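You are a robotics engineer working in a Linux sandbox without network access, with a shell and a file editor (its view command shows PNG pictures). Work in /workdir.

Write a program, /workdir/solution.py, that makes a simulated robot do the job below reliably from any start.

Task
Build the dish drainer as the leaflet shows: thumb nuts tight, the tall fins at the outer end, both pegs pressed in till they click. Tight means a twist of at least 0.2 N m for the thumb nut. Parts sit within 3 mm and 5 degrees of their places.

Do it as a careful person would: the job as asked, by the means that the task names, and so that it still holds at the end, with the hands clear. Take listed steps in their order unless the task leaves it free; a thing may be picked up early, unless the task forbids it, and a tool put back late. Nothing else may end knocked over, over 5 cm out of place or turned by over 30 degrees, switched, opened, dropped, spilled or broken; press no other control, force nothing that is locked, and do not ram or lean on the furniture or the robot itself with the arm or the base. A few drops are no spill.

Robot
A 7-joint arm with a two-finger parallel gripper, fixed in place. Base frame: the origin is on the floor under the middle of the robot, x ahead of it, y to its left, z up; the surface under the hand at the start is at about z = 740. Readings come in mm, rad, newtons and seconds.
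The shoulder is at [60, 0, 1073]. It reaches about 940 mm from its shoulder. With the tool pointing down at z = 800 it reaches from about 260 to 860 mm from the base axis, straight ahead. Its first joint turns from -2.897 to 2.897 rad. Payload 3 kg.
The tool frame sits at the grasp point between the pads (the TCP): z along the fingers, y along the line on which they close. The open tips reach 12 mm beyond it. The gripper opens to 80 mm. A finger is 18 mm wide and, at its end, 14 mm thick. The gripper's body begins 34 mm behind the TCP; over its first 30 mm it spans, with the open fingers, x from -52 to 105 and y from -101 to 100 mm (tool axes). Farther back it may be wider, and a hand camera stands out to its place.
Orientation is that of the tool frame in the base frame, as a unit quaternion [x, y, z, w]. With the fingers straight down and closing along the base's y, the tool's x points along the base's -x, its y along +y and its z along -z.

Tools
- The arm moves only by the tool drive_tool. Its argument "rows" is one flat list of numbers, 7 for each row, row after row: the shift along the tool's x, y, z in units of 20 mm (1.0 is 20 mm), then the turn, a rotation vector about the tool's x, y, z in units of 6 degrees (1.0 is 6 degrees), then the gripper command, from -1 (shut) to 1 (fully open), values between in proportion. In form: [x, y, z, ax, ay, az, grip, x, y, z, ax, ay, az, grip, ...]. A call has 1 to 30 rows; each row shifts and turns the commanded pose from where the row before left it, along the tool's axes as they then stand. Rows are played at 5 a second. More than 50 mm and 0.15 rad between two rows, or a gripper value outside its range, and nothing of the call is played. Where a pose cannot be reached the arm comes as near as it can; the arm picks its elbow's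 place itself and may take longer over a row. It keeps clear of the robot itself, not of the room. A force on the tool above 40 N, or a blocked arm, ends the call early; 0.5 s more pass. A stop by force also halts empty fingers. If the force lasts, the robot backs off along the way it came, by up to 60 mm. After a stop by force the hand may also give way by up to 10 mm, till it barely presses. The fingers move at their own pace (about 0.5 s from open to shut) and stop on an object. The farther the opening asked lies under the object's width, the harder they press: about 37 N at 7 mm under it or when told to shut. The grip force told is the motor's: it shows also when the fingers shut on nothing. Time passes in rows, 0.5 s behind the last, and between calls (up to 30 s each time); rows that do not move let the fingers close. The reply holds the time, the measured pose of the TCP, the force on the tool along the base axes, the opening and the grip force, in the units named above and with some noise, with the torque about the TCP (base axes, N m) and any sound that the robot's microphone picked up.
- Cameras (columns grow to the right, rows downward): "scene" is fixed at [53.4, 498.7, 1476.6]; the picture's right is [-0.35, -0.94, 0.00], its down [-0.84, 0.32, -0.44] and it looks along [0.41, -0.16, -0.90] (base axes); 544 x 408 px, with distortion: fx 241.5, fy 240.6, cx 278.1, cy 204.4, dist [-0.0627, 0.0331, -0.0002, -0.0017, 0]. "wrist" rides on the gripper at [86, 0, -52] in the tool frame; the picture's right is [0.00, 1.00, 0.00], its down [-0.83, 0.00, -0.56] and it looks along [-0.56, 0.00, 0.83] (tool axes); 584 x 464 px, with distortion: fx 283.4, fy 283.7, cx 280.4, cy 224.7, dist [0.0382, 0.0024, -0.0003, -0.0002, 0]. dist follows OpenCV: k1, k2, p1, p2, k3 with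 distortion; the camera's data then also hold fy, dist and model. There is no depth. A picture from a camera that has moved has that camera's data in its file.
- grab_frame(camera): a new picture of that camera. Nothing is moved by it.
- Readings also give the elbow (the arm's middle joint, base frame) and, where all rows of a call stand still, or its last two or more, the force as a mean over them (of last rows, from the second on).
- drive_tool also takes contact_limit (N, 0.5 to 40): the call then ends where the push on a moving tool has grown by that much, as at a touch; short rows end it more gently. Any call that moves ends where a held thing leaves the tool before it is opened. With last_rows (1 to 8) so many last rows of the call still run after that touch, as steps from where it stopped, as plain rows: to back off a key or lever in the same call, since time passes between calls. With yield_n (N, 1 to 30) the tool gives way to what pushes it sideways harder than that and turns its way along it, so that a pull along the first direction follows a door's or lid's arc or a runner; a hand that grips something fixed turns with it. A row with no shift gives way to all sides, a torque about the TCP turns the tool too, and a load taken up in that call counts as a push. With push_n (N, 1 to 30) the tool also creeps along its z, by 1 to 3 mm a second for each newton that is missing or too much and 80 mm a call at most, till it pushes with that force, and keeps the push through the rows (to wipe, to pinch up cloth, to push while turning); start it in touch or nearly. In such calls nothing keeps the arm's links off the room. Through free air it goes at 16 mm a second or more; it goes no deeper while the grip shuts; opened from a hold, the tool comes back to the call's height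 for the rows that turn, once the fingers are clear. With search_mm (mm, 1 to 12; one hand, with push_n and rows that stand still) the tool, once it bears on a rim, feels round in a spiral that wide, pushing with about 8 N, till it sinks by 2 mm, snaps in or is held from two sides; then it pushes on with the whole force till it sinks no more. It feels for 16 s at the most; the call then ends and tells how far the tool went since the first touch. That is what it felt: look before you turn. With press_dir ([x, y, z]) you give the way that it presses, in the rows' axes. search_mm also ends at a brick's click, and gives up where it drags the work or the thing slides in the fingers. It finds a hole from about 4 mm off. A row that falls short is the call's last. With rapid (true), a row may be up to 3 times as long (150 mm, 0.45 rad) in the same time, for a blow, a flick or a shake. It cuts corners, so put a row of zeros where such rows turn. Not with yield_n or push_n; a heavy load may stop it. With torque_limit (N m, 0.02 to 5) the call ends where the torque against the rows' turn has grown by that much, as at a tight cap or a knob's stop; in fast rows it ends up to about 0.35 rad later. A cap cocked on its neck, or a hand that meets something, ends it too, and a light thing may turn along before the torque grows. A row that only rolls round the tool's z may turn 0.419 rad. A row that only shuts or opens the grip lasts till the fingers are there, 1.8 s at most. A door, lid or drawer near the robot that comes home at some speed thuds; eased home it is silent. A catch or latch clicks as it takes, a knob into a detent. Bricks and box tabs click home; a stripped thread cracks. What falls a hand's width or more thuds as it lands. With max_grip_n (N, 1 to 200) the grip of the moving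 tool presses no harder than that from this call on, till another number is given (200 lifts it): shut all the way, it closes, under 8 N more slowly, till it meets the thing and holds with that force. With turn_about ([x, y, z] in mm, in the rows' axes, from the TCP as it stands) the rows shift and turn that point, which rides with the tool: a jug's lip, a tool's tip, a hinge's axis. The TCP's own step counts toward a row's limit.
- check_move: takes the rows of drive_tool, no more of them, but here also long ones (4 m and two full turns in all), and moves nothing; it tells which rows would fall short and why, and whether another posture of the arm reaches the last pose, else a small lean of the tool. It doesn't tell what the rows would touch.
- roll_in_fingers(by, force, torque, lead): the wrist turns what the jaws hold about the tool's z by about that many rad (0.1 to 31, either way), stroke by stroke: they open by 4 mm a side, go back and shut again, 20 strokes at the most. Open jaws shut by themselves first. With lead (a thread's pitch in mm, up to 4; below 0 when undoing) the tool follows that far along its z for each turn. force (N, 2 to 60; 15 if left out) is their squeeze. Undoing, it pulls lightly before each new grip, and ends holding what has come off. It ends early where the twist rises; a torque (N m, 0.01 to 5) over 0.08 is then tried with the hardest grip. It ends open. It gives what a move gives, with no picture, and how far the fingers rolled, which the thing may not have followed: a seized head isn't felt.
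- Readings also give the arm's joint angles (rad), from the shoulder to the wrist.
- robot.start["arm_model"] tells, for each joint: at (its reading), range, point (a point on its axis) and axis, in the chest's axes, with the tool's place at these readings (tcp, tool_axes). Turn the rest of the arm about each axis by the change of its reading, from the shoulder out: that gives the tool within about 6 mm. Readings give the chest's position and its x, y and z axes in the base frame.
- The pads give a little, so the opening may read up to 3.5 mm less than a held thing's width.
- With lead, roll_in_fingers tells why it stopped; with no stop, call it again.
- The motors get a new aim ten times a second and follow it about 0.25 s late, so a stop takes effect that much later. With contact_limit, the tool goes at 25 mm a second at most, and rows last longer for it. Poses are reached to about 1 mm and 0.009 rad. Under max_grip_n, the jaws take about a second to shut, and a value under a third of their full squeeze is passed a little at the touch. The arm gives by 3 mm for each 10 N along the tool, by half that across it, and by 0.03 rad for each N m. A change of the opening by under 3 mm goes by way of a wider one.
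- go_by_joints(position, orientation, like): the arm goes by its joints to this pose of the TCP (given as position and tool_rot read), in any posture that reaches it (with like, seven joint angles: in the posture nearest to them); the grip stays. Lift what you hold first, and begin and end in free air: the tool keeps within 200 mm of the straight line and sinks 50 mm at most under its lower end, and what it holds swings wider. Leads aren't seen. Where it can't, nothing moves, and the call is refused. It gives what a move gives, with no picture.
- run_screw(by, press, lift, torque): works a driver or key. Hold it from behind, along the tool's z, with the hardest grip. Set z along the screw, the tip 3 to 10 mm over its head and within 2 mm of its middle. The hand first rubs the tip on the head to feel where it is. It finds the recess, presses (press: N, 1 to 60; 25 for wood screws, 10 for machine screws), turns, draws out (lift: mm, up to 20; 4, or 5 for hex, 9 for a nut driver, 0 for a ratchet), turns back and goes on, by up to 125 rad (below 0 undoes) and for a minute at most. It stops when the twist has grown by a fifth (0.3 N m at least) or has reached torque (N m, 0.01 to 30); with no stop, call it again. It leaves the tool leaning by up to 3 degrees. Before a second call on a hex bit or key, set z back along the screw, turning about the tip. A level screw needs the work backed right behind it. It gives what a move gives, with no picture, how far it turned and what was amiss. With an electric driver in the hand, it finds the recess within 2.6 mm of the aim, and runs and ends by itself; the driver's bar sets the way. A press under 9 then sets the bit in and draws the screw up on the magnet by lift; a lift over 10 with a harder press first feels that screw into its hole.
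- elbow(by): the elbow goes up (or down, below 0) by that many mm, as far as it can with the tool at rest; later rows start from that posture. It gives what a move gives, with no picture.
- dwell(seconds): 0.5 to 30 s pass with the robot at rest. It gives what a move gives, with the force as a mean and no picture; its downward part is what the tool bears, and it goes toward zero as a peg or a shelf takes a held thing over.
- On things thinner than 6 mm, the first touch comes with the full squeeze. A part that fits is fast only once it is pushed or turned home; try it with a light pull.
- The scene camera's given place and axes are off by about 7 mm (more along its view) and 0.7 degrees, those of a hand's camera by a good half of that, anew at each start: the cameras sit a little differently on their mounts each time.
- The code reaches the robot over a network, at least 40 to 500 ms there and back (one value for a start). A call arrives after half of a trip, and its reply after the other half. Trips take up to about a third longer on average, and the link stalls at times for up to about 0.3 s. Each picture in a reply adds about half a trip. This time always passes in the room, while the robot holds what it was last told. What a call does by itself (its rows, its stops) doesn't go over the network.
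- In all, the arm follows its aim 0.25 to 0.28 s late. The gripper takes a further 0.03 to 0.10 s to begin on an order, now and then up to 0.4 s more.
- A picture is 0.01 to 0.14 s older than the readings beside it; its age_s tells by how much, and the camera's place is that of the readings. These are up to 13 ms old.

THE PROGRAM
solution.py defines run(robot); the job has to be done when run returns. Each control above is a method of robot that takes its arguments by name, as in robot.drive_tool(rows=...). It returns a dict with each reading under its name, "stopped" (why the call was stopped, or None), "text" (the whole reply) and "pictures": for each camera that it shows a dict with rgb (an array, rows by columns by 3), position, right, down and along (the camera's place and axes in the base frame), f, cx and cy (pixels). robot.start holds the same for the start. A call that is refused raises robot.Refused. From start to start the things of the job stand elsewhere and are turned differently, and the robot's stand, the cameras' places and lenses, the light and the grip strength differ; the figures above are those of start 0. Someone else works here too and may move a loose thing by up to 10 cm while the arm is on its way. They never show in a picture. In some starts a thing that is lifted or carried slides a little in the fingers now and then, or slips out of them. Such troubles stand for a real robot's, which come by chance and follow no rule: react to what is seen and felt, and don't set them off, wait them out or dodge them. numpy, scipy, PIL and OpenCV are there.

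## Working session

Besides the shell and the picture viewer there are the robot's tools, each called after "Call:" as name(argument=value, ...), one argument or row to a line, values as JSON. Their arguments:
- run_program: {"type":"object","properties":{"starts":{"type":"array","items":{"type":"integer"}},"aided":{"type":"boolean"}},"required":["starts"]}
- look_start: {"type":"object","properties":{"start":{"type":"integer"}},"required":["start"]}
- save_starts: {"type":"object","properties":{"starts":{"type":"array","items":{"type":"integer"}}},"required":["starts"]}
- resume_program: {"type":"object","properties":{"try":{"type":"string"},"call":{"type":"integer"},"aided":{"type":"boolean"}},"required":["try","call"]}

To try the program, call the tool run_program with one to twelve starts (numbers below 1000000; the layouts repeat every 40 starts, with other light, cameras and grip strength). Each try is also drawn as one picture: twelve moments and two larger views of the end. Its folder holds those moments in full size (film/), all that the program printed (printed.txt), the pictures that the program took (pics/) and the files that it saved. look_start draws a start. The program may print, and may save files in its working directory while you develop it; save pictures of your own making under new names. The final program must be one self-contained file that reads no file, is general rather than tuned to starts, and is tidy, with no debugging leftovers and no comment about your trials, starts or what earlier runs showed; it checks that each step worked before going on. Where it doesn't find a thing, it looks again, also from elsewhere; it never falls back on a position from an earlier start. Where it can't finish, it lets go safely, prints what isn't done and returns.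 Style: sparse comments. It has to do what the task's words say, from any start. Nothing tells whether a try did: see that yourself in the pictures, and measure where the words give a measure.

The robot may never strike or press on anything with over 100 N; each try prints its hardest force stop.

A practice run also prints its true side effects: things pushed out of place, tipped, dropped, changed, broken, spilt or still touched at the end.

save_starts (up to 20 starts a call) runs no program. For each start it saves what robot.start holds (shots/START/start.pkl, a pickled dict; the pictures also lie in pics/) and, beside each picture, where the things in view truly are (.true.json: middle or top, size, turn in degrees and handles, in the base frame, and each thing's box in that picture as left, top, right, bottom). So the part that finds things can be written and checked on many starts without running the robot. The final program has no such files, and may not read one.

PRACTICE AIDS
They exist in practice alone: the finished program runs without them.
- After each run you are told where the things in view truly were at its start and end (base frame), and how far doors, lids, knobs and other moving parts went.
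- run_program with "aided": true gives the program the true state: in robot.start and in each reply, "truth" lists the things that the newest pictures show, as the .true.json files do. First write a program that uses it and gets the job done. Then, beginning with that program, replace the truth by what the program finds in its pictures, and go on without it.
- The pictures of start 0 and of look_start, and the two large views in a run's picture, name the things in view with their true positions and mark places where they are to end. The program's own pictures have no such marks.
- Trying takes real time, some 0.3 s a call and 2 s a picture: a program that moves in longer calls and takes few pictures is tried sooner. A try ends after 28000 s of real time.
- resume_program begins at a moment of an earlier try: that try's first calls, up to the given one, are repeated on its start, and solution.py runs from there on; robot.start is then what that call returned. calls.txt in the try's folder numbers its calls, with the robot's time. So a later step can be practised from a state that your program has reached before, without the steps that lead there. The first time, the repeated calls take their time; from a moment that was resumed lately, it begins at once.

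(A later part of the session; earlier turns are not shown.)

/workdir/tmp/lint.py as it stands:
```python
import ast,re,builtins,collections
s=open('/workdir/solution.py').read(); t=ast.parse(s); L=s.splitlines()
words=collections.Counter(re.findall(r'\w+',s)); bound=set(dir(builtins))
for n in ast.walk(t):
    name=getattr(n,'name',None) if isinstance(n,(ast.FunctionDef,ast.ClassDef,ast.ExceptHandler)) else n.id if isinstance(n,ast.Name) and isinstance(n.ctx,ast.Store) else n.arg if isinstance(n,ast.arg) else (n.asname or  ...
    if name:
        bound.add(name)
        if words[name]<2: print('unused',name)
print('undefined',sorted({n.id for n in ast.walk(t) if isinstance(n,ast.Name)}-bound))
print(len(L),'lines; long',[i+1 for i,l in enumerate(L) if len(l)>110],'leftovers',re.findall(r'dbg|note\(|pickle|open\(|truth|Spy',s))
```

View /workdir/tmp/end.png

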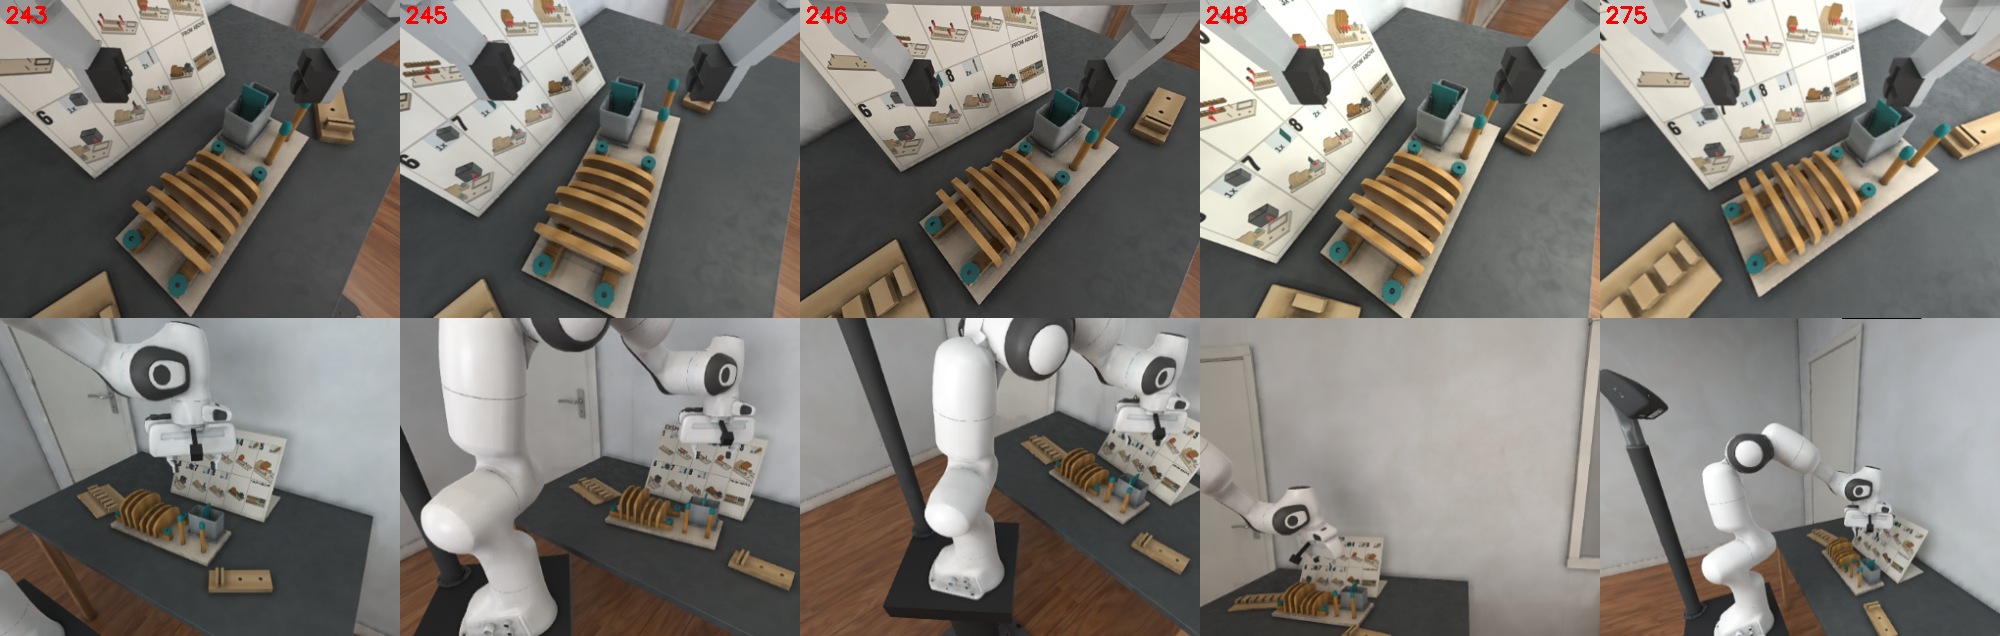

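Call:
run_program(
  starts=[250,251,252,253,254,255,256,257,258,259,264,266],
)

```text
start 250: the program ran to its end; ended at 1344 s after 831 calls; force stops 0; side effects: none; picture: runs/045_start250/film.png
truly, at the start (base frame, mm): drainer slab middle [507.0, 362.0, 765.0], turned -44.0 degrees; notched rail middle [405.0, 154.0, 751.0], turned 140.0 degrees; notched rail middle [457.0, 178.0, 751.0], turned -48.0 degrees; tall plate fin middle [271.0, 745.0, 795.0], turned -60.0 degrees; tall plate fin middle [322.0, 656.0, 795.0], turned -60.0 degrees; tall plate fin middle [339.0, 627.0, 795.0], turned -60.0 degrees; short plate fin middle [288.0, 715.0, 779.0], turned -60.0 degrees; short plate fin middle [305.0, 686.0, 779.0], turned -60.0 degrees; short plate fin middle [356.0, 597.0, 779.0], turned -60.0 degrees; cutlery holder middle [821.0, 137.0, 781.0], turned -45.0 degrees; cutlery divider middle [687.0, 90.0, 809.0], turned -39.0 degrees; thumb nut middle [213.0, 469.0, 748.0], turned 19.0 degrees; thumb nut middle [133.0, 433.0, 748.0], turned 19.0 degrees; thumb nut middle [569.0, 24.0, 748.0], turned 48.0 degrees; thumb nut middle [622.0, -20.0, 748.0], turned 7.0 degrees; drying peg middle [731.0, 55.0, 808.0], turned 141.0 degrees
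truly, at the end (base frame, mm): drainer slab middle [505.0, 360.0, 765.0], turned -44.0 degrees; notched rail middle [423.0, 378.0, 768.0], turned -44.0 degrees; notched rail middle [484.0, 443.0, 768.0], turned -44.0 degrees; tall plate fin middle [444.0, 420.0, 806.0], turned -44.0 degrees; tall plate fin middle [424.0, 438.0, 806.0], turned -44.0 degrees; tall plate fin middle [405.0, 457.0, 806.0], turned -44.0 degrees; short plate fin middle [502.0, 364.0, 790.0], turned -44.0 degrees; short plate fin middle [482.0, 383.0, 790.0], turned -44.0 degrees; short plate fin middle [463.0, 401.0, 790.0], turned -44.0 degrees; cutlery holder middle [620.0, 300.0, 798.0], turned 136.0 degrees; cutlery divider middle [621.0, 300.0, 812.0], turned -44.0 degrees; thumb nut middle [348.0, 451.0, 787.0], turned -18.0 degrees; thumb nut middle [497.0, 306.0, 787.0], turned -19.0 degrees; thumb nut middle [560.0, 370.0, 787.0], turned 56.0 degrees; thumb nut middle [411.0, 515.0, 787.0], turned 45.0 degrees; drying peg middle [591.0, 218.0, 807.0], turned 165.0 degrees
Trying again: something has been moved.
The drainer is built.

start 251: the program ran to its end; ended at 1643 s after 965 calls; force stops 0; side effects: none; picture: runs/045_start251/film.png
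truly, at the start (base frame, mm): drainer slab middle [604.0, 136.0, 765.0], turned -94.0 degrees; notched rail middle [450.0, 351.0, 751.0], turned -99.0 degrees; notched rail middle [413.0, 3.0, 751.0], turned -112.0 degrees; tall plate fin middle [566.0, 574.0, 795.0], turned -62.0 degrees; tall plate fin middle [614.0, 484.0, 795.0], turned -62.0 degrees; tall plate fin middle [630.0, 454.0, 795.0], turned -62.0 degrees; short plate fin middle [582.0, 544.0, 779.0], turned -62.0 degrees; short plate fin middle [598.0, 514.0, 779.0], turned -62.0 degrees; short plate fin middle [645.0, 424.0, 779.0], turned -62.0 degrees; cutlery holder middle [783.0, -199.0, 781.0], turned 143.0 degrees; cutlery divider middle [510.0, -162.0, 809.0], turned -87.0 degrees; thumb nut middle [346.0, 394.0, 748.0], turned 64.0 degrees; thumb nut middle [359.0, 494.0, 748.0], turned -119.0 degrees; thumb nut middle [430.0, -251.0, 748.0], turned 36.0 degrees; thumb nut middle [400.0, -312.0, 748.0], turned -108.0 degrees; drying peg middle [513.0, -218.0, 808.0], turned 93.0 degrees
truly, at the end (base frame, mm): drainer slab middle [602.0, 135.0, 765.0], turned -94.0 degrees; notched rail middle [563.0, 211.0, 768.0], turned -95.0 degrees; notched rail middle [652.0, 204.0, 768.0], turned -94.0 degrees; tall plate fin middle [608.0, 221.0, 806.0], turned -95.0 degrees; tall plate fin middle [610.0, 248.0, 806.0], turned -95.0 degrees; tall plate fin middle [613.0, 275.0, 806.0], turned -95.0 degrees; short plate fin middle [602.0, 141.0, 790.0], turned -95.0 degrees; short plate fin middle [604.0, 168.0, 790.0], turned -95.0 degrees; short plate fin middle [606.0, 195.0, 790.0], turned 85.0 degrees; cutlery holder middle [630.0, 7.0, 798.0], turned -94.0 degrees; cutlery divider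 middle [630.0, 7.0, 812.0], turned -94.0 degrees; thumb nut middle [571.0, 314.0, 787.0], turned 22.0 degrees; thumb nut middle [660.0, 307.0, 787.0], turned -178.0 degrees; thumb nut middle [644.0, 100.0, 787.0], turned 33.0 degrees; thumb nut middle [554.0, 107.0, 787.0], turned -74.0 degrees; drying peg middle [548.0, -21.0, 808.0], turned 115.0 degrees
Trying again: the short fin slipped out of the fingers.
Trying again: the short fin could not be picked up.
The drainer is built.

start 252: the program ran to its end; ended at 1507 s after 880 calls; force stops 0; side effects: none; picture: runs/045_start252/film.png
truly, at the start (base frame, mm): drainer slab middle [583.0, 347.0, 765.0], turned -46.0 degrees; notched rail middle [512.0, 589.0, 751.0], turned -40.0 degrees; notched rail middle [417.0, 277.0, 751.0], turned 146.0 degrees; tall plate fin middle [280.0, 641.0, 795.0], turned -40.0 degrees; tall plate fin middle [358.0, 575.0, 795.0], turned -40.0 degrees; tall plate fin middle [384.0, 553.0, 795.0], turned -40.0 degrees; short plate fin middle [306.0, 619.0, 779.0], turned -40.0 degrees; short plate fin middle [332.0, 597.0, 779.0], turned -40.0 degrees; short plate fin middle [410.0, 531.0, 779.0], turned -40.0 degrees; cutlery holder middle [614.0, 79.0, 781.0], turned 87.0 degrees; cutlery divider middle [757.0, 166.0, 809.0], turned -41.0 degrees; thumb nut middle [208.0, 453.0, 748.0], turned -45.0 degrees; thumb nut middle [249.0, 418.0, 748.0], turned 139.0 degrees; thumb nut middle [686.0, -20.0, 748.0], turned 108.0 degrees; thumb nut middle [897.0, 51.0, 748.0], turned -72.0 degrees; drying peg middle [799.0, 129.0, 808.0], turned 139.0 degrees
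truly, at the end (base frame, mm): drainer slab middle [582.0, 345.0, 765.0], turned -46.0 degrees; notched rail middle [564.0, 429.0, 768.0], turned -46.0 degrees; notched rail middle [500.0, 366.0, 768.0], turned 134.0 degrees; tall plate fin middle [523.0, 407.0, 806.0], turned -45.0 degrees; tall plate fin middle [504.0, 426.0, 806.0], turned -45.0 degrees; tall plate fin middle [485.0, 446.0, 806.0], turned -45.0 degrees; short plate fin middle [560.0, 368.0, 790.0], turned -45.0 degrees; short plate fin middle [541.0, 388.0, 790.0], turned -45.0 degrees; short plate fin middle [579.0, 349.0, 790.0], turned -45.0 degrees; cutlery holder middle [695.0, 281.0, 798.0], turned -46.0 degrees; cutlery divider middle [695.0, 281.0, 812.0], turned -46.0 degrees; thumb nut middle [427.0, 440.0, 787.0], turned -68.0 degrees; thumb nut middle [492.0, 503.0, 787.0], turned 125.0 degrees; thumb nut middle [572.0, 291.0, 787.0], turned 39.0 degrees; thumb nut middle [636.0, 353.0, 787.0], turned 112.0 degrees; drying peg middle [611.0, 255.0, 807.0], turned 149.0 degrees
Trying again: the short fin could not be picked up.
The drainer is built.

start 253: the program ran to its end; ended at 1299 s after 813 calls; force stops 0; side effects: none; picture: runs/045_start253/film.png
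truly, at the start (base frame, mm): drainer slab middle [492.0, 369.0, 765.0], turned -44.0 degrees; notched rail middle [333.0, 316.0, 751.0], turned -53.0 degrees; notched rail middle [378.0, 152.0, 751.0], turned -40.0 degrees; tall plate fin middle [192.0, 735.0, 795.0], turned -57.0 degrees; tall plate fin middle [248.0, 650.0, 795.0], turned -57.0 degrees; tall plate fin middle [267.0, 621.0, 795.0], turned -57.0 degrees; short plate fin middle [211.0, 706.0, 779.0], turned -57.0 degrees; short plate fin middle [230.0, 678.0, 779.0], turned -57.0 degrees; short plate fin middle [286.0, 593.0, 779.0], turned -57.0 degrees; cutlery holder middle [797.0, 55.0, 781.0], turned -134.0 degrees; cutlery divider middle [614.0, 68.0, 809.0], turned -69.0 degrees; thumb nut middle [151.0, 380.0, 748.0], turned 169.0 degrees; thumb nut middle [171.0, 451.0, 748.0], turned 54.0 degrees; thumb nut middle [522.0, 87.0, 748.0], turned -141.0 degrees; thumb nut middle [591.0, -109.0, 748.0], turned -7.0 degrees; drying peg middle [634.0, 16.0, 808.0], turned 111.0 degrees
truly, at the end (base frame, mm): drainer slab middle [491.0, 366.0, 765.0], turned -44.0 degrees; notched rail middle [408.0, 384.0, 768.0], turned -45.0 degrees; notched rail middle [471.0, 449.0, 768.0], turned 136.0 degrees; tall plate fin middle [430.0, 426.0, 806.0], turned -44.0 degrees; tall plate fin middle [411.0, 445.0, 806.0], turned -44.0 degrees; tall plate fin middle [392.0, 464.0, 806.0], turned -44.0 degrees; short plate fin middle [488.0, 370.0, 790.0], turned -44.0 degrees; short plate fin middle [468.0, 389.0, 790.0], turned -44.0 degrees; short plate fin middle [449.0, 407.0, 790.0], turned -44.0 degrees; cutlery holder middle [607.0, 305.0, 798.0], turned -44.0 degrees; cutlery divider middle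 [607.0, 305.0, 812.0], turned -44.0 degrees; thumb nut middle [546.0, 376.0, 787.0], turned -115.0 degrees; thumb nut middle [483.0, 311.0, 787.0], turned -2.0 degrees; drying peg middle [523.0, 276.0, 807.0], turned 135.0 degrees; drying peg middle [577.0, 224.0, 808.0], turned 135.0 degrees; dish drainer leaflet middle [659.0, 499.0, 873.0], turned -49.0 degrees
Trying again: the rail slipped out of the fingers.
Trying again: the short fin slipped out of the fingers.
The drainer is built.

start 254: the program ran to its end; ended at 1537 s after 750 calls; force stops 0; side effects: none; picture: runs/045_start254/film.png
truly, at the start (base frame, mm): drainer slab middle [410.0, 440.0, 765.0], turned -43.0 degrees; notched rail middle [206.0, 406.0, 751.0], turned -32.0 degrees; notched rail middle [294.0, 200.0, 751.0], turned -38.0 degrees; tall plate fin middle [100.0, 766.0, 795.0], turned -58.0 degrees; tall plate fin middle [154.0, 679.0, 795.0], turned -58.0 degrees; tall plate fin middle [172.0, 650.0, 795.0], turned -58.0 degrees; short plate fin middle [118.0, 737.0, 779.0], turned -58.0 degrees; short plate fin middle [136.0, 708.0, 779.0], turned -58.0 degrees; short plate fin middle [190.0, 622.0, 779.0], turned -58.0 degrees; cutlery holder middle [739.0, 324.0, 781.0], turned 18.0 degrees; cutlery divider middle [529.0, 196.0, 809.0], turned -51.0 degrees; thumb nut middle [92.0, 530.0, 748.0], turned 148.0 degrees; thumb nut middle [40.0, 602.0, 748.0], turned -134.0 degrees; thumb nut middle [433.0, 127.0, 748.0], turned -114.0 degrees; thumb nut middle [503.0, -33.0, 748.0], turned -18.0 degrees; drying peg middle [565.0, 153.0, 808.0], turned 129.0 degrees
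truly, at the end (base frame, mm): drainer slab middle [409.0, 437.0, 765.0], turned -43.0 degrees; notched rail middle [324.0, 454.0, 768.0], turned -43.0 degrees; notched rail middle [386.0, 520.0, 768.0], turned -43.0 degrees; tall plate fin middle [346.0, 496.0, 806.0], turned -43.0 degrees; tall plate fin middle [326.0, 514.0, 806.0], turned -43.0 degrees; tall plate fin middle [306.0, 533.0, 806.0], turned -43.0 degrees; short plate fin middle [404.0, 441.0, 790.0], turned -43.0 degrees; short plate fin middle [385.0, 460.0, 790.0], turned -43.0 degrees; short plate fin middle [365.0, 478.0, 790.0], turned -43.0 degrees; cutlery holder middle [526.0, 379.0, 798.0], turned 137.0 degrees; cutlery divider middle [525.0, 379.0, 812.0], turned -43.0 degrees; thumb nut middle [401.0, 383.0, 787.0], turned 89.0 degrees; thumb nut middle [463.0, 448.0, 787.0], turned -148.0 degrees; drying peg middle [442.0, 349.0, 807.0], turned 156.0 degrees; drying peg middle [496.0, 298.0, 807.0], turned 153.0 degrees; peg holder middle [564.0, 153.0, 758.0], turned -50.0 degrees
The drainer is built.

start 255: the program ran to its end; ended at 1394 s after 858 calls; force stops 0; side effects: none; picture: runs/045_start255/film.png
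truly, at the start (base frame, mm): drainer slab middle [541.0, 402.0, 765.0], turned 136.0 degrees; notched rail middle [315.0, 350.0, 751.0], turned 107.0 degrees; notched rail middle [518.0, 95.0, 751.0], turned -32.0 degrees; tall plate fin middle [250.0, 683.0, 795.0], turned -43.0 degrees; tall plate fin middle [325.0, 613.0, 795.0], turned -43.0 degrees; tall plate fin middle [350.0, 590.0, 795.0], turned -43.0 degrees; short plate fin middle [275.0, 660.0, 779.0], turned -43.0 degrees; short plate fin middle [300.0, 637.0, 779.0], turned -43.0 degrees; short plate fin middle [375.0, 567.0, 779.0], turned -43.0 degrees; cutlery holder middle [839.0, 215.0, 781.0], turned -3.0 degrees; cutlery divider middle [697.0, 105.0, 809.0], turned -43.0 degrees; thumb nut middle [178.0, 483.0, 748.0], turned 67.0 degrees; thumb nut middle [178.0, 591.0, 748.0], turned 110.0 degrees; thumb nut middle [661.0, -52.0, 748.0], turned 69.0 degrees; thumb nut middle [628.0, -16.0, 748.0], turned 70.0 degrees; drying peg middle [738.0, 67.0, 808.0], turned 137.0 degrees
truly, at the end (base frame, mm): drainer slab middle [541.0, 401.0, 765.0], turned 136.0 degrees; notched rail middle [623.0, 382.0, 768.0], turned 136.0 degrees; notched rail middle [560.0, 319.0, 768.0], turned 136.0 degrees; tall plate fin middle [602.0, 342.0, 806.0], turned -44.0 degrees; tall plate fin middle [620.0, 322.0, 806.0], turned -45.0 degrees; tall plate fin middle [640.0, 304.0, 806.0], turned -45.0 degrees; short plate fin middle [544.0, 398.0, 790.0], turned -45.0 degrees; short plate fin middle [563.0, 379.0, 790.0], turned -45.0 degrees; short plate fin middle [582.0, 360.0, 790.0], turned -45.0 degrees; cutlery holder middle [424.0, 461.0, 798.0], turned 135.0 degrees; cutlery divider middle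 [424.0, 460.0, 812.0], turned -45.0 degrees; thumb nut middle [549.0, 456.0, 787.0], turned 12.0 degrees; thumb nut middle [486.0, 391.0, 787.0], turned 130.0 degrees; thumb nut middle [698.0, 311.0, 787.0], turned 62.0 degrees; thumb nut middle [635.0, 246.0, 787.0], turned 77.0 degrees; drying peg middle [509.0, 491.0, 807.0], turned 162.0 degrees
The drainer is built.

start 256: the program ran to its end; ended at 1388 s after 802 calls; force stops 0; side effects: none; picture: runs/045_start256/film.png
truly, at the start (base frame, mm): drainer slab middle [519.0, 387.0, 765.0], turned -49.0 degrees; notched rail middle [268.0, 292.0, 751.0], turned -46.0 degrees; notched rail middle [387.0, 290.0, 751.0], turned -48.0 degrees; tall plate fin middle [182.0, 695.0, 795.0], turned -56.0 degrees; tall plate fin middle [239.0, 610.0, 795.0], turned -56.0 degrees; tall plate fin middle [258.0, 581.0, 795.0], turned -56.0 degrees; short plate fin middle [201.0, 666.0, 779.0], turned -56.0 degrees; short plate fin middle [220.0, 638.0, 779.0], turned -56.0 degrees; short plate fin middle [277.0, 553.0, 779.0], turned -56.0 degrees; cutlery holder middle [816.0, 208.0, 781.0], turned 10.0 degrees; cutlery divider middle [669.0, 155.0, 809.0], turned -60.0 degrees; thumb nut middle [207.0, 445.0, 748.0], turned 142.0 degrees; thumb nut middle [58.0, 622.0, 748.0], turned -65.0 degrees; thumb nut middle [578.0, 102.0, 748.0], turned -177.0 degrees; thumb nut middle [603.0, 21.0, 748.0], turned 130.0 degrees; drying peg middle [698.0, 106.0, 808.0], turned 120.0 degrees
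truly, at the end (base frame, mm): drainer slab middle [518.0, 385.0, 765.0], turned -49.0 degrees; notched rail middle [437.0, 411.0, 768.0], turned -49.0 degrees; notched rail middle [505.0, 470.0, 768.0], turned -49.0 degrees; tall plate fin middle [461.0, 450.0, 806.0], turned -49.0 degrees; tall plate fin middle [444.0, 470.0, 806.0], turned -49.0 degrees; tall plate fin middle [426.0, 491.0, 806.0], turned -49.0 degrees; short plate fin middle [514.0, 389.0, 790.0], turned -49.0 degrees; short plate fin middle [497.0, 410.0, 790.0], turned -49.0 degrees; short plate fin middle [479.0, 430.0, 790.0], turned -49.0 degrees; cutlery holder middle [629.0, 316.0, 798.0], turned 131.0 degrees; cutlery divider middle [629.0, 316.0, 812.0], turned -49.0 degrees; thumb nut middle [505.0, 331.0, 787.0], turned 68.0 degrees; thumb nut middle [573.0, 391.0, 787.0], turned -78.0 degrees; thumb nut middle [368.0, 488.0, 787.0], turned -163.0 degrees; thumb nut middle [436.0, 547.0, 787.0], turned 161.0 degrees; drying peg middle [543.0, 294.0, 808.0], turned 146.0 degrees
Trying again: something has been moved.
The drainer is built.

start 257: the program ran to its end; ended at 1550 s after 831 calls; force stops 0; side effects: none; picture: runs/045_start257/film.png
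truly, at the start (base frame, mm): drainer slab middle [530.0, 342.0, 765.0], turned -45.0 degrees; notched rail middle [438.0, 259.0, 751.0], turned 139.0 degrees; notched rail middle [415.0, 182.0, 751.0], turned -52.0 degrees; tall plate fin middle [334.0, 769.0, 795.0], turned -49.0 degrees; tall plate fin middle [400.0, 692.0, 795.0], turned -49.0 degrees; tall plate fin middle [422.0, 666.0, 795.0], turned -49.0 degrees; short plate fin middle [356.0, 744.0, 779.0], turned -49.0 degrees; short plate fin middle [378.0, 718.0, 779.0], turned -49.0 degrees; short plate fin middle [444.0, 640.0, 779.0], turned -49.0 degrees; cutlery holder middle [818.0, 233.0, 781.0], turned 101.0 degrees; cutlery divider middle [748.0, 117.0, 809.0], turned -51.0 degrees; thumb nut middle [248.0, 404.0, 748.0], turned 98.0 degrees; thumb nut middle [226.0, 556.0, 748.0], turned -121.0 degrees; thumb nut middle [659.0, 88.0, 748.0], turned 85.0 degrees; thumb nut middle [586.0, 90.0, 748.0], turned 107.0 degrees; drying peg middle [784.0, 74.0, 808.0], turned 129.0 degrees
truly, at the end (base frame, mm): drainer slab middle [528.0, 340.0, 765.0], turned -45.0 degrees; notched rail middle [510.0, 424.0, 768.0], turned 135.0 degrees; notched rail middle [446.0, 359.0, 768.0], turned -45.0 degrees; tall plate fin middle [468.0, 401.0, 806.0], turned -45.0 degrees; tall plate fin middle [449.0, 420.0, 806.0], turned -45.0 degrees; tall plate fin middle [430.0, 439.0, 806.0], turned -45.0 degrees; short plate fin middle [525.0, 344.0, 790.0], turned -45.0 degrees; short plate fin middle [506.0, 363.0, 790.0], turned -45.0 degrees; short plate fin middle [487.0, 382.0, 790.0], turned -45.0 degrees; cutlery holder middle [643.0, 278.0, 798.0], turned 135.0 degrees; cutlery divider middle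 [643.0, 279.0, 812.0], turned -45.0 degrees; thumb nut middle [519.0, 286.0, 787.0], turned 38.0 degrees; thumb nut middle [583.0, 349.0, 787.0], turned 101.0 degrees; thumb nut middle [373.0, 433.0, 787.0], turned 125.0 degrees; drying peg middle [612.0, 197.0, 807.0], turned 150.0 degrees; drying peg middle [559.0, 250.0, 808.0], turned 148.0 degrees
Trying again: the rail slipped out of the fingers.
Trying again: the rail slipped out of the fingers.
Trying again: the rail slipped out of the fingers.
Trying again: the tall fin slipped out of the fingers.
The drainer is built.

start 258: the program ran to its end; ended at 1756 s after 1093 calls; force stops 0; side effects: none; picture: runs/045_start258/film.png
truly, at the start (base frame, mm): drainer slab middle [436.0, 392.0, 765.0], turned 133.0 degrees; notched rail middle [143.0, 370.0, 751.0], turned 141.0 degrees; notched rail middle [345.0, 211.0, 751.0], turned -8.0 degrees; tall plate fin middle [147.0, 729.0, 795.0], turned -50.0 degrees; tall plate fin middle [212.0, 650.0, 795.0], turned -50.0 degrees; tall plate fin middle [234.0, 624.0, 795.0], turned -50.0 degrees; short plate fin middle [169.0, 703.0, 779.0], turned -50.0 degrees; short plate fin middle [191.0, 677.0, 779.0], turned -50.0 degrees; short plate fin middle [256.0, 598.0, 779.0], turned -50.0 degrees; cutlery holder middle [788.0, 185.0, 781.0], turned 70.0 degrees; cutlery divider middle [542.0, 147.0, 809.0], turned -45.0 degrees; thumb nut middle [206.0, 431.0, 748.0], turned -13.0 degrees; thumb nut middle [110.0, 519.0, 748.0], turned 89.0 degrees; thumb nut middle [458.0, 58.0, 748.0], turned 49.0 degrees; thumb nut middle [553.0, -28.0, 748.0], turned 1.0 degrees; drying peg middle [582.0, 107.0, 808.0], turned 135.0 degrees
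truly, at the end (base frame, mm): drainer slab middle [436.0, 391.0, 765.0], turned 133.0 degrees; notched rail middle [517.0, 369.0, 768.0], turned 133.0 degrees; notched rail middle [452.0, 308.0, 768.0], turned 133.0 degrees; tall plate fin middle [494.0, 329.0, 806.0], turned -47.0 degrees; tall plate fin middle [512.0, 309.0, 806.0], turned -47.0 degrees; tall plate fin middle [530.0, 289.0, 806.0], turned -47.0 degrees; short plate fin middle [439.0, 388.0, 790.0], turned -47.0 degrees; short plate fin middle [457.0, 368.0, 790.0], turned -47.0 degrees; short plate fin middle [476.0, 348.0, 790.0], turned -47.0 degrees; cutlery holder middle [322.0, 457.0, 798.0], turned 133.0 degrees; cutlery divider middle [322.0, 457.0, 812.0], turned -48.0 degrees; thumb nut middle [588.0, 292.0, 787.0], turned -84.0 degrees; thumb nut middle [381.0, 384.0, 787.0], turned 62.0 degrees; thumb nut middle [447.0, 445.0, 787.0], turned 67.0 degrees; thumb nut middle [522.0, 231.0, 787.0], turned -100.0 degrees; drying peg middle [409.0, 483.0, 808.0], turned 175.0 degrees
Trying again: the tall fin slipped out of the fingers.
Trying again: the tall fin slipped out of the fingers.
The drainer is built.

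start 259: the program ran to its end; ended at 1580 s after 970 calls; force stops 0; side effects: none; picture: runs/045_start259/film.png
truly, at the start (base frame, mm): drainer slab middle [580.0, 384.0, 765.0], turned -39.0 degrees; notched rail middle [370.0, 328.0, 751.0], turned 138.0 degrees; notched rail middle [560.0, 172.0, 751.0], turned -53.0 degrees; tall plate fin middle [271.0, 678.0, 795.0], turned -34.0 degrees; tall plate fin middle [356.0, 621.0, 795.0], turned -34.0 degrees; tall plate fin middle [384.0, 602.0, 795.0], turned -34.0 degrees; short plate fin middle [299.0, 659.0, 779.0], turned -34.0 degrees; short plate fin middle [327.0, 640.0, 779.0], turned -34.0 degrees; short plate fin middle [412.0, 583.0, 779.0], turned -34.0 degrees; cutlery holder middle [930.0, 166.0, 781.0], turned 153.0 degrees; cutlery divider middle [755.0, 137.0, 809.0], turned -42.0 degrees; thumb nut middle [303.0, 478.0, 748.0], turned 53.0 degrees; thumb nut middle [158.0, 572.0, 748.0], turned 43.0 degrees; thumb nut middle [510.0, 107.0, 748.0], turned 92.0 degrees; thumb nut middle [741.0, -89.0, 748.0], turned -30.0 degrees; drying peg middle [797.0, 100.0, 808.0], turned 138.0 degrees
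truly, at the end (base frame, mm): drainer slab middle [578.0, 382.0, 765.0], turned -39.0 degrees; notched rail middle [494.0, 392.0, 768.0], turned 141.0 degrees; notched rail middle [549.0, 462.0, 768.0], turned -39.0 degrees; tall plate fin middle [512.0, 435.0, 806.0], turned -39.0 degrees; tall plate fin middle [490.0, 452.0, 806.0], turned -39.0 degrees; tall plate fin middle [469.0, 469.0, 806.0], turned -39.0 degrees; short plate fin middle [553.0, 402.0, 790.0], turned -39.0 degrees; short plate fin middle [532.0, 418.0, 790.0], turned -39.0 degrees; short plate fin middle [574.0, 385.0, 790.0], turned -39.0 degrees; cutlery holder middle [699.0, 334.0, 798.0], turned 142.0 degrees; cutlery divider middle [699.0, 335.0, 812.0], turned -38.0 degrees; thumb nut middle [631.0, 397.0, 787.0], turned 33.0 degrees; thumb nut middle [575.0, 326.0, 787.0], turned -6.0 degrees; thumb nut middle [469.0, 527.0, 787.0], turned 150.0 degrees; thumb nut middle [413.0, 457.0, 787.0], turned -3.0 degrees; drying peg middle [619.0, 296.0, 808.0], turned 155.0 degrees
The drainer is built.

start 264: the program ran to its end; ended at 1284 s after 783 calls; force stops 0; side effects: none; picture: runs/045_start264/film.png
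truly, at the start (base frame, mm): drainer slab middle [449.0, 421.0, 765.0], turned -45.0 degrees; notched rail middle [269.0, 368.0, 751.0], turned -49.0 degrees; notched rail middle [620.0, 273.0, 751.0], turned -133.0 degrees; tall plate fin middle [152.0, 769.0, 795.0], turned -46.0 degrees; tall plate fin middle [223.0, 696.0, 795.0], turned -46.0 degrees; tall plate fin middle [246.0, 672.0, 795.0], turned -46.0 degrees; short plate fin middle [175.0, 745.0, 779.0], turned -46.0 degrees; short plate fin middle [199.0, 721.0, 779.0], turned -46.0 degrees; short plate fin middle [270.0, 647.0, 779.0], turned -46.0 degrees; cutlery holder middle [822.0, 186.0, 781.0], turned -23.0 degrees; cutlery divider middle [645.0, 200.0, 809.0], turned -44.0 degrees; thumb nut middle [185.0, 508.0, 748.0], turned -37.0 degrees; thumb nut middle [58.0, 512.0, 748.0], turned 159.0 degrees; thumb nut middle [493.0, 163.0, 748.0], turned -150.0 degrees; thumb nut middle [759.0, -6.0, 748.0], turned -131.0 degrees; drying peg middle [685.0, 162.0, 808.0], turned 136.0 degrees
truly, at the end (base frame, mm): drainer slab middle [448.0, 419.0, 765.0], turned -45.0 degrees; notched rail middle [365.0, 438.0, 768.0], turned -45.0 degrees; notched rail middle [428.0, 501.0, 768.0], turned -45.0 degrees; tall plate fin middle [387.0, 479.0, 806.0], turned -45.0 degrees; tall plate fin middle [368.0, 498.0, 806.0], turned -45.0 degrees; tall plate fin middle [349.0, 517.0, 806.0], turned -45.0 degrees; short plate fin middle [444.0, 422.0, 790.0], turned -46.0 degrees; short plate fin middle [425.0, 441.0, 790.0], turned -46.0 degrees; short plate fin middle [406.0, 460.0, 790.0], turned -46.0 degrees; cutlery holder middle [563.0, 358.0, 798.0], turned 135.0 degrees; cutlery divider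 middle [563.0, 357.0, 812.0], turned -45.0 degrees; thumb nut middle [502.0, 428.0, 787.0], turned -48.0 degrees; thumb nut middle [439.0, 364.0, 787.0], turned 89.0 degrees; thumb nut middle [356.0, 575.0, 787.0], turned -144.0 degrees; thumb nut middle [292.0, 511.0, 787.0], turned -80.0 degrees; drying peg middle [531.0, 276.0, 808.0], turned 148.0 degrees
Trying again: something has been moved.
The drainer is built.

start 266: the program ran to its end; ended at 1439 s after 890 calls; force stops 0; side effects: none; picture: runs/045_start266/film.png
truly, at the start (base frame, mm): drainer slab middle [414.0, 458.0, 765.0], turned -49.0 degrees; notched rail middle [218.0, 418.0, 751.0], turned 144.0 degrees; notched rail middle [394.0, 210.0, 751.0], turned -51.0 degrees; tall plate fin middle [148.0, 786.0, 795.0], turned -38.0 degrees; tall plate fin middle [229.0, 723.0, 795.0], turned -38.0 degrees; tall plate fin middle [256.0, 703.0, 795.0], turned -38.0 degrees; short plate fin middle [175.0, 765.0, 779.0], turned -38.0 degrees; short plate fin middle [202.0, 744.0, 779.0], turned -38.0 degrees; short plate fin middle [283.0, 682.0, 779.0], turned -38.0 degrees; cutlery holder middle [800.0, 243.0, 781.0], turned -163.0 degrees; cutlery divider middle [554.0, 209.0, 809.0], turned -45.0 degrees; thumb nut middle [186.0, 592.0, 748.0], turned 97.0 degrees; thumb nut middle [-13.0, 664.0, 748.0], turned -168.0 degrees; thumb nut middle [501.0, 80.0, 748.0], turned -9.0 degrees; thumb nut middle [544.0, 108.0, 748.0], turned -70.0 degrees; drying peg middle [594.0, 170.0, 808.0], turned 135.0 degrees
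truly, at the end (base frame, mm): drainer slab middle [413.0, 456.0, 765.0], turned -50.0 degrees; notched rail middle [332.0, 481.0, 768.0], turned 130.0 degrees; notched rail middle [400.0, 541.0, 768.0], turned -49.0 degrees; tall plate fin middle [357.0, 521.0, 806.0], turned -49.0 degrees; tall plate fin middle [340.0, 541.0, 806.0], turned -49.0 degrees; tall plate fin middle [322.0, 562.0, 806.0], turned -49.0 degrees; short plate fin middle [392.0, 480.0, 790.0], turned -49.0 degrees; short plate fin middle [375.0, 501.0, 790.0], turned -49.0 degrees; short plate fin middle [410.0, 460.0, 790.0], turned -49.0 degrees; cutlery holder middle [523.0, 387.0, 798.0], turned -50.0 degrees; cutlery divider middle [523.0, 387.0, 812.0], turned -49.0 degrees; thumb nut middle [400.0, 403.0, 787.0], turned 113.0 degrees; thumb nut middle [265.0, 561.0, 787.0], turned 21.0 degrees; thumb nut middle [468.0, 461.0, 787.0], turned -65.0 degrees; drying peg middle [485.0, 307.0, 808.0], turned 145.0 degrees; drying peg middle [437.0, 364.0, 808.0], turned 174.0 degrees
Trying again: something has been moved.
The drainer is built.
```

```bash
cd /workdir; cmp solution.py runs/045_start250/solution.py && echo same; python3 tmp/lint.py; grep -n "open(\|pickle\|truth\|note(\|dbg" solution.py | head; python3 - <<'E'
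import cv2,glob,numpy as np
ims=[]
for d in sorted(glob.glob('/workdir/runs/045*')):
    f=sorted(glob.glob(d+'/pics/*wrist.png'),key=lambda s:int(s.split('/')[-1].split('_')[0]))
    for k in (-6,-2):
        im=cv2.resize(cv2.imread(f[k])[::-1,::-1][90:],(500,320)).copy()
        cv2.putText(im,d[-3:],(5,22),0,0.7,(0,0,255),2); ims.append(im)
cv2.imwrite('/workdir/tmp/end.png',np.vstack([np.hstack(ims[i:i+4]) for i in range(0,24,4)]))
E
grep -l slipped runs/04[45]*/printed.txt | wc -l; cat runs/04[45]*/printed.txt | sort | uniq -c
```

```text
same
unused run
undefined []
2257 lines; long [] leftovers []
8
     24 The drainer is built.
      6 Trying again: something has been moved.
      1 Trying again: the holder did not go in.
      1 Trying again: the holder slipped out of the fingers.
      2 Trying again: the nut slipped out of the fingers.
      4 Trying again: the rail slipped out of the fingers.
      2 Trying again: the short fin could not be picked up.
      2 Trying again: the short fin slipped out of the fingers.
      4 Trying again: the tall fin slipped out of the fingers.
```

View /workdir/tmp/end.png

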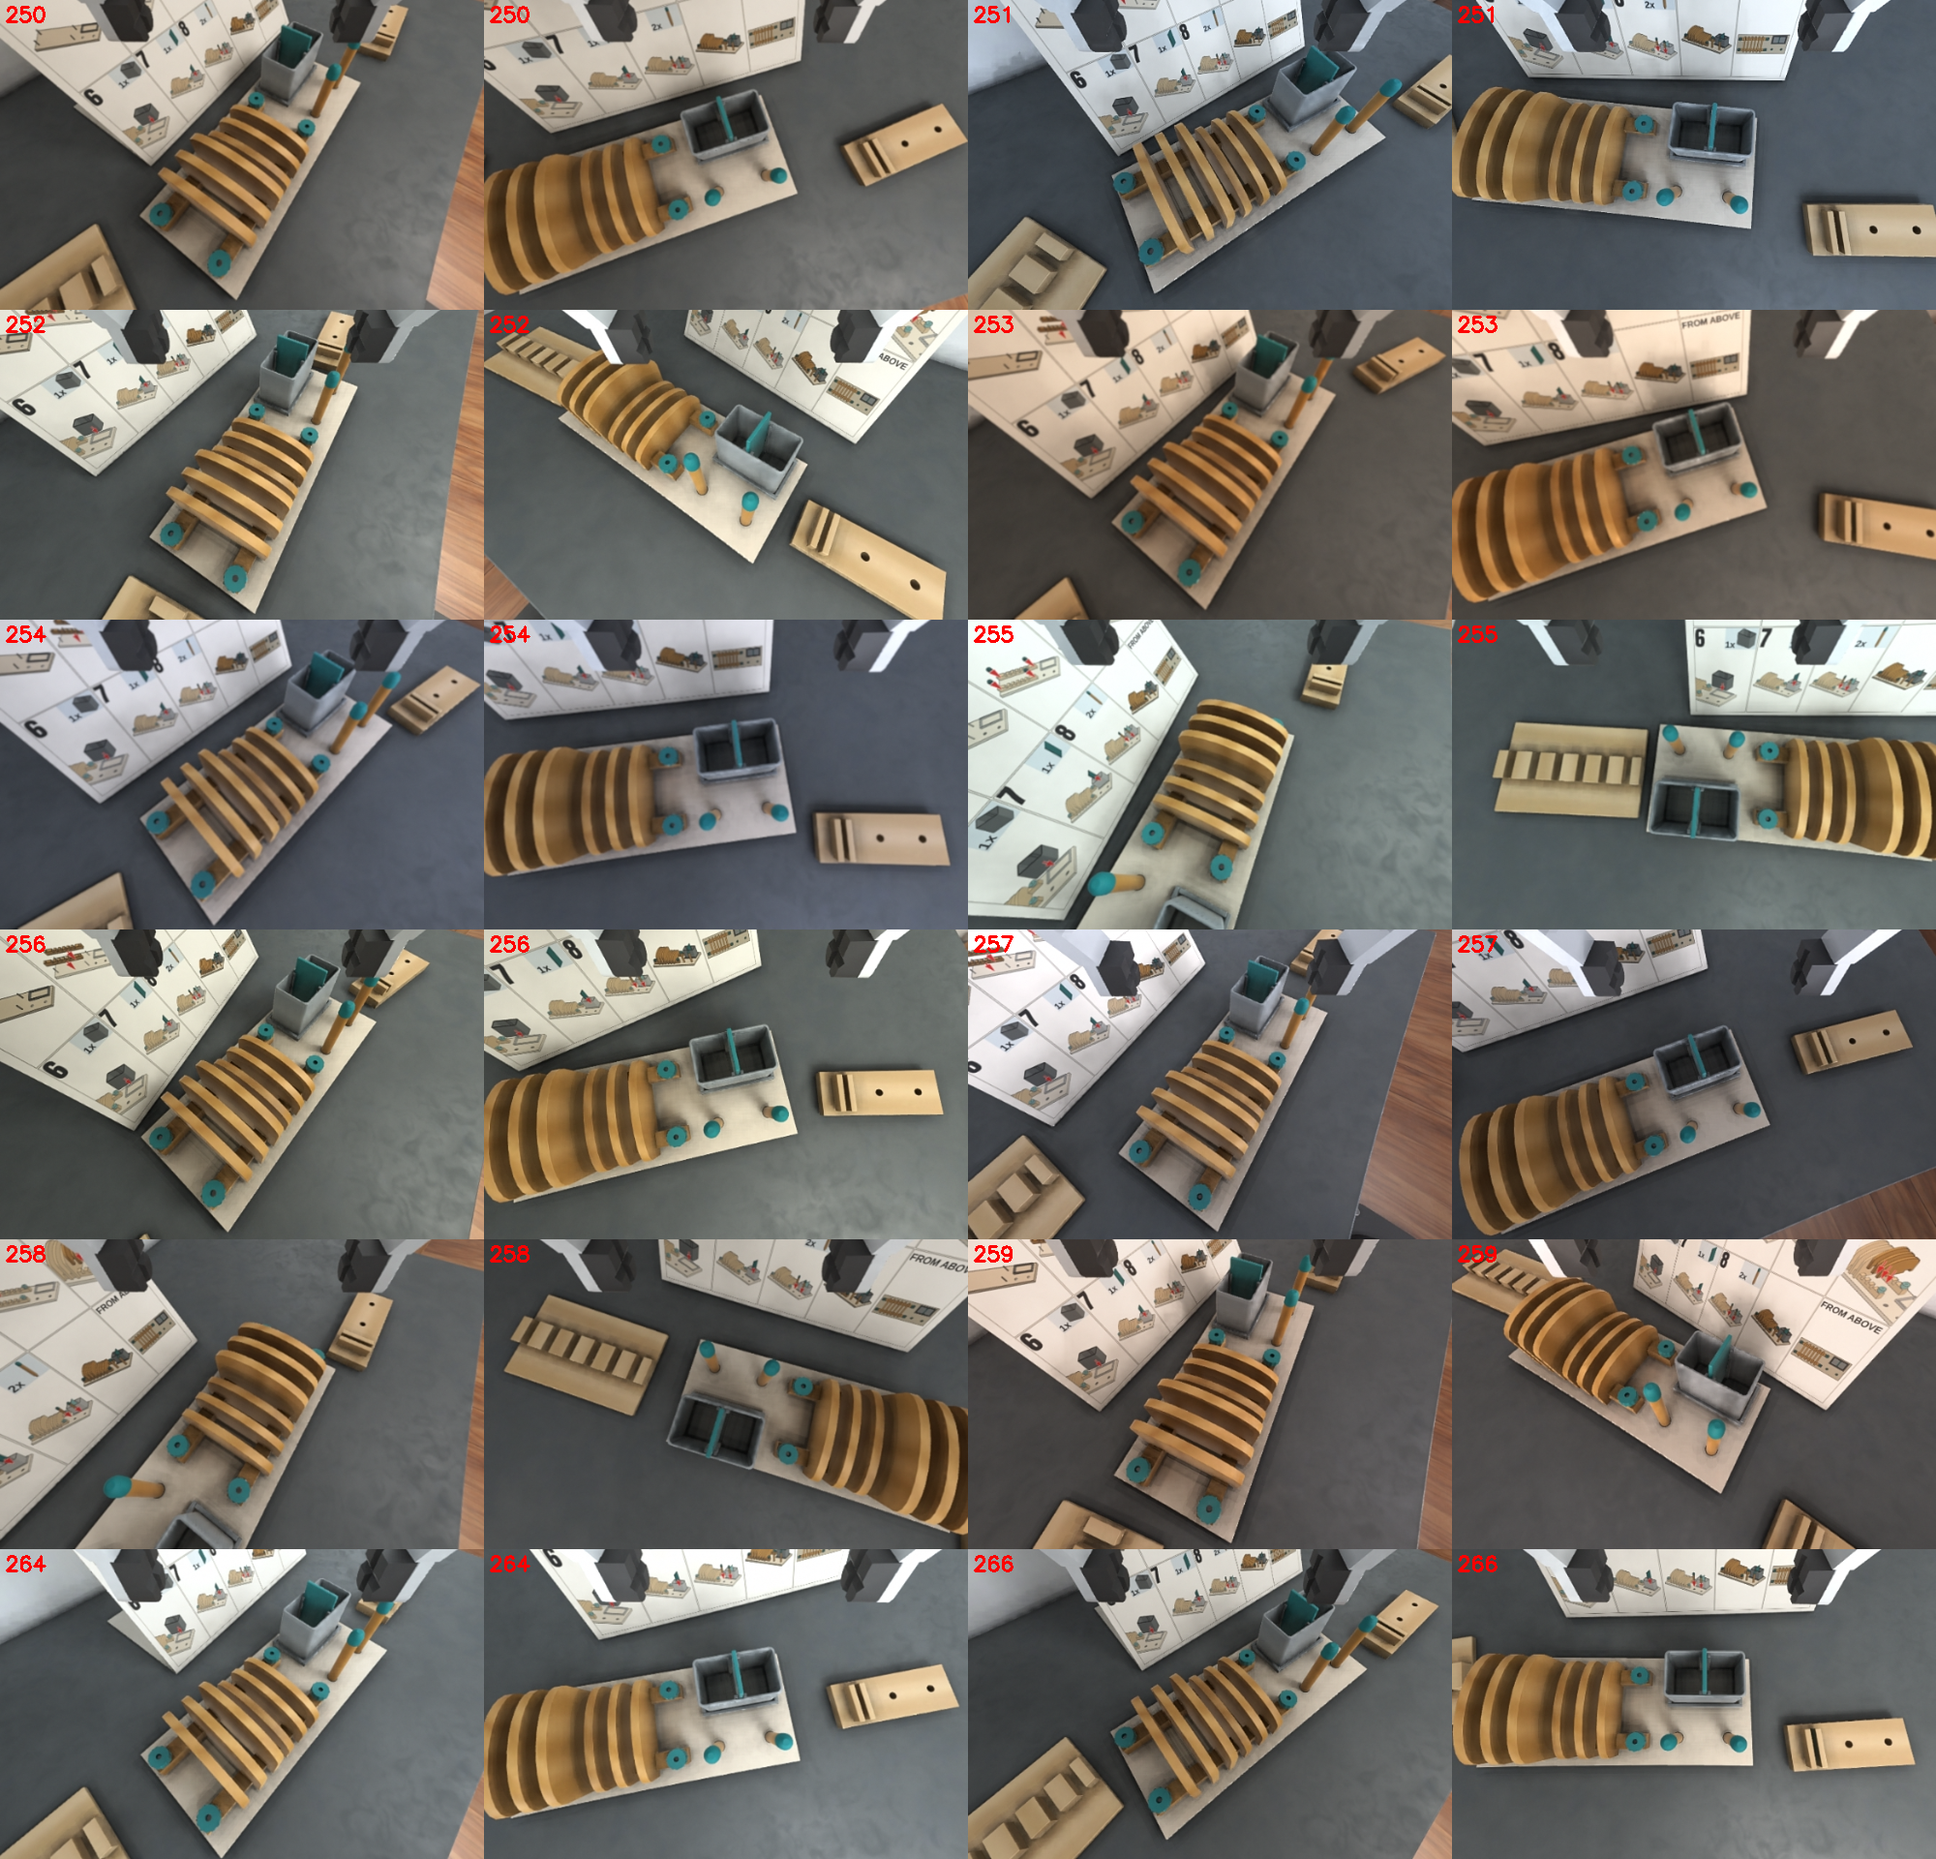

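```bash
cd /workdir && wc -l solution.py && python3 -m py_compile solution.py && echo compiled && grep -nE "open\(|imread|pickle|np\.load|truth|imwrite" solution.py | head
```

```text
2257 solution.py
compiled
```

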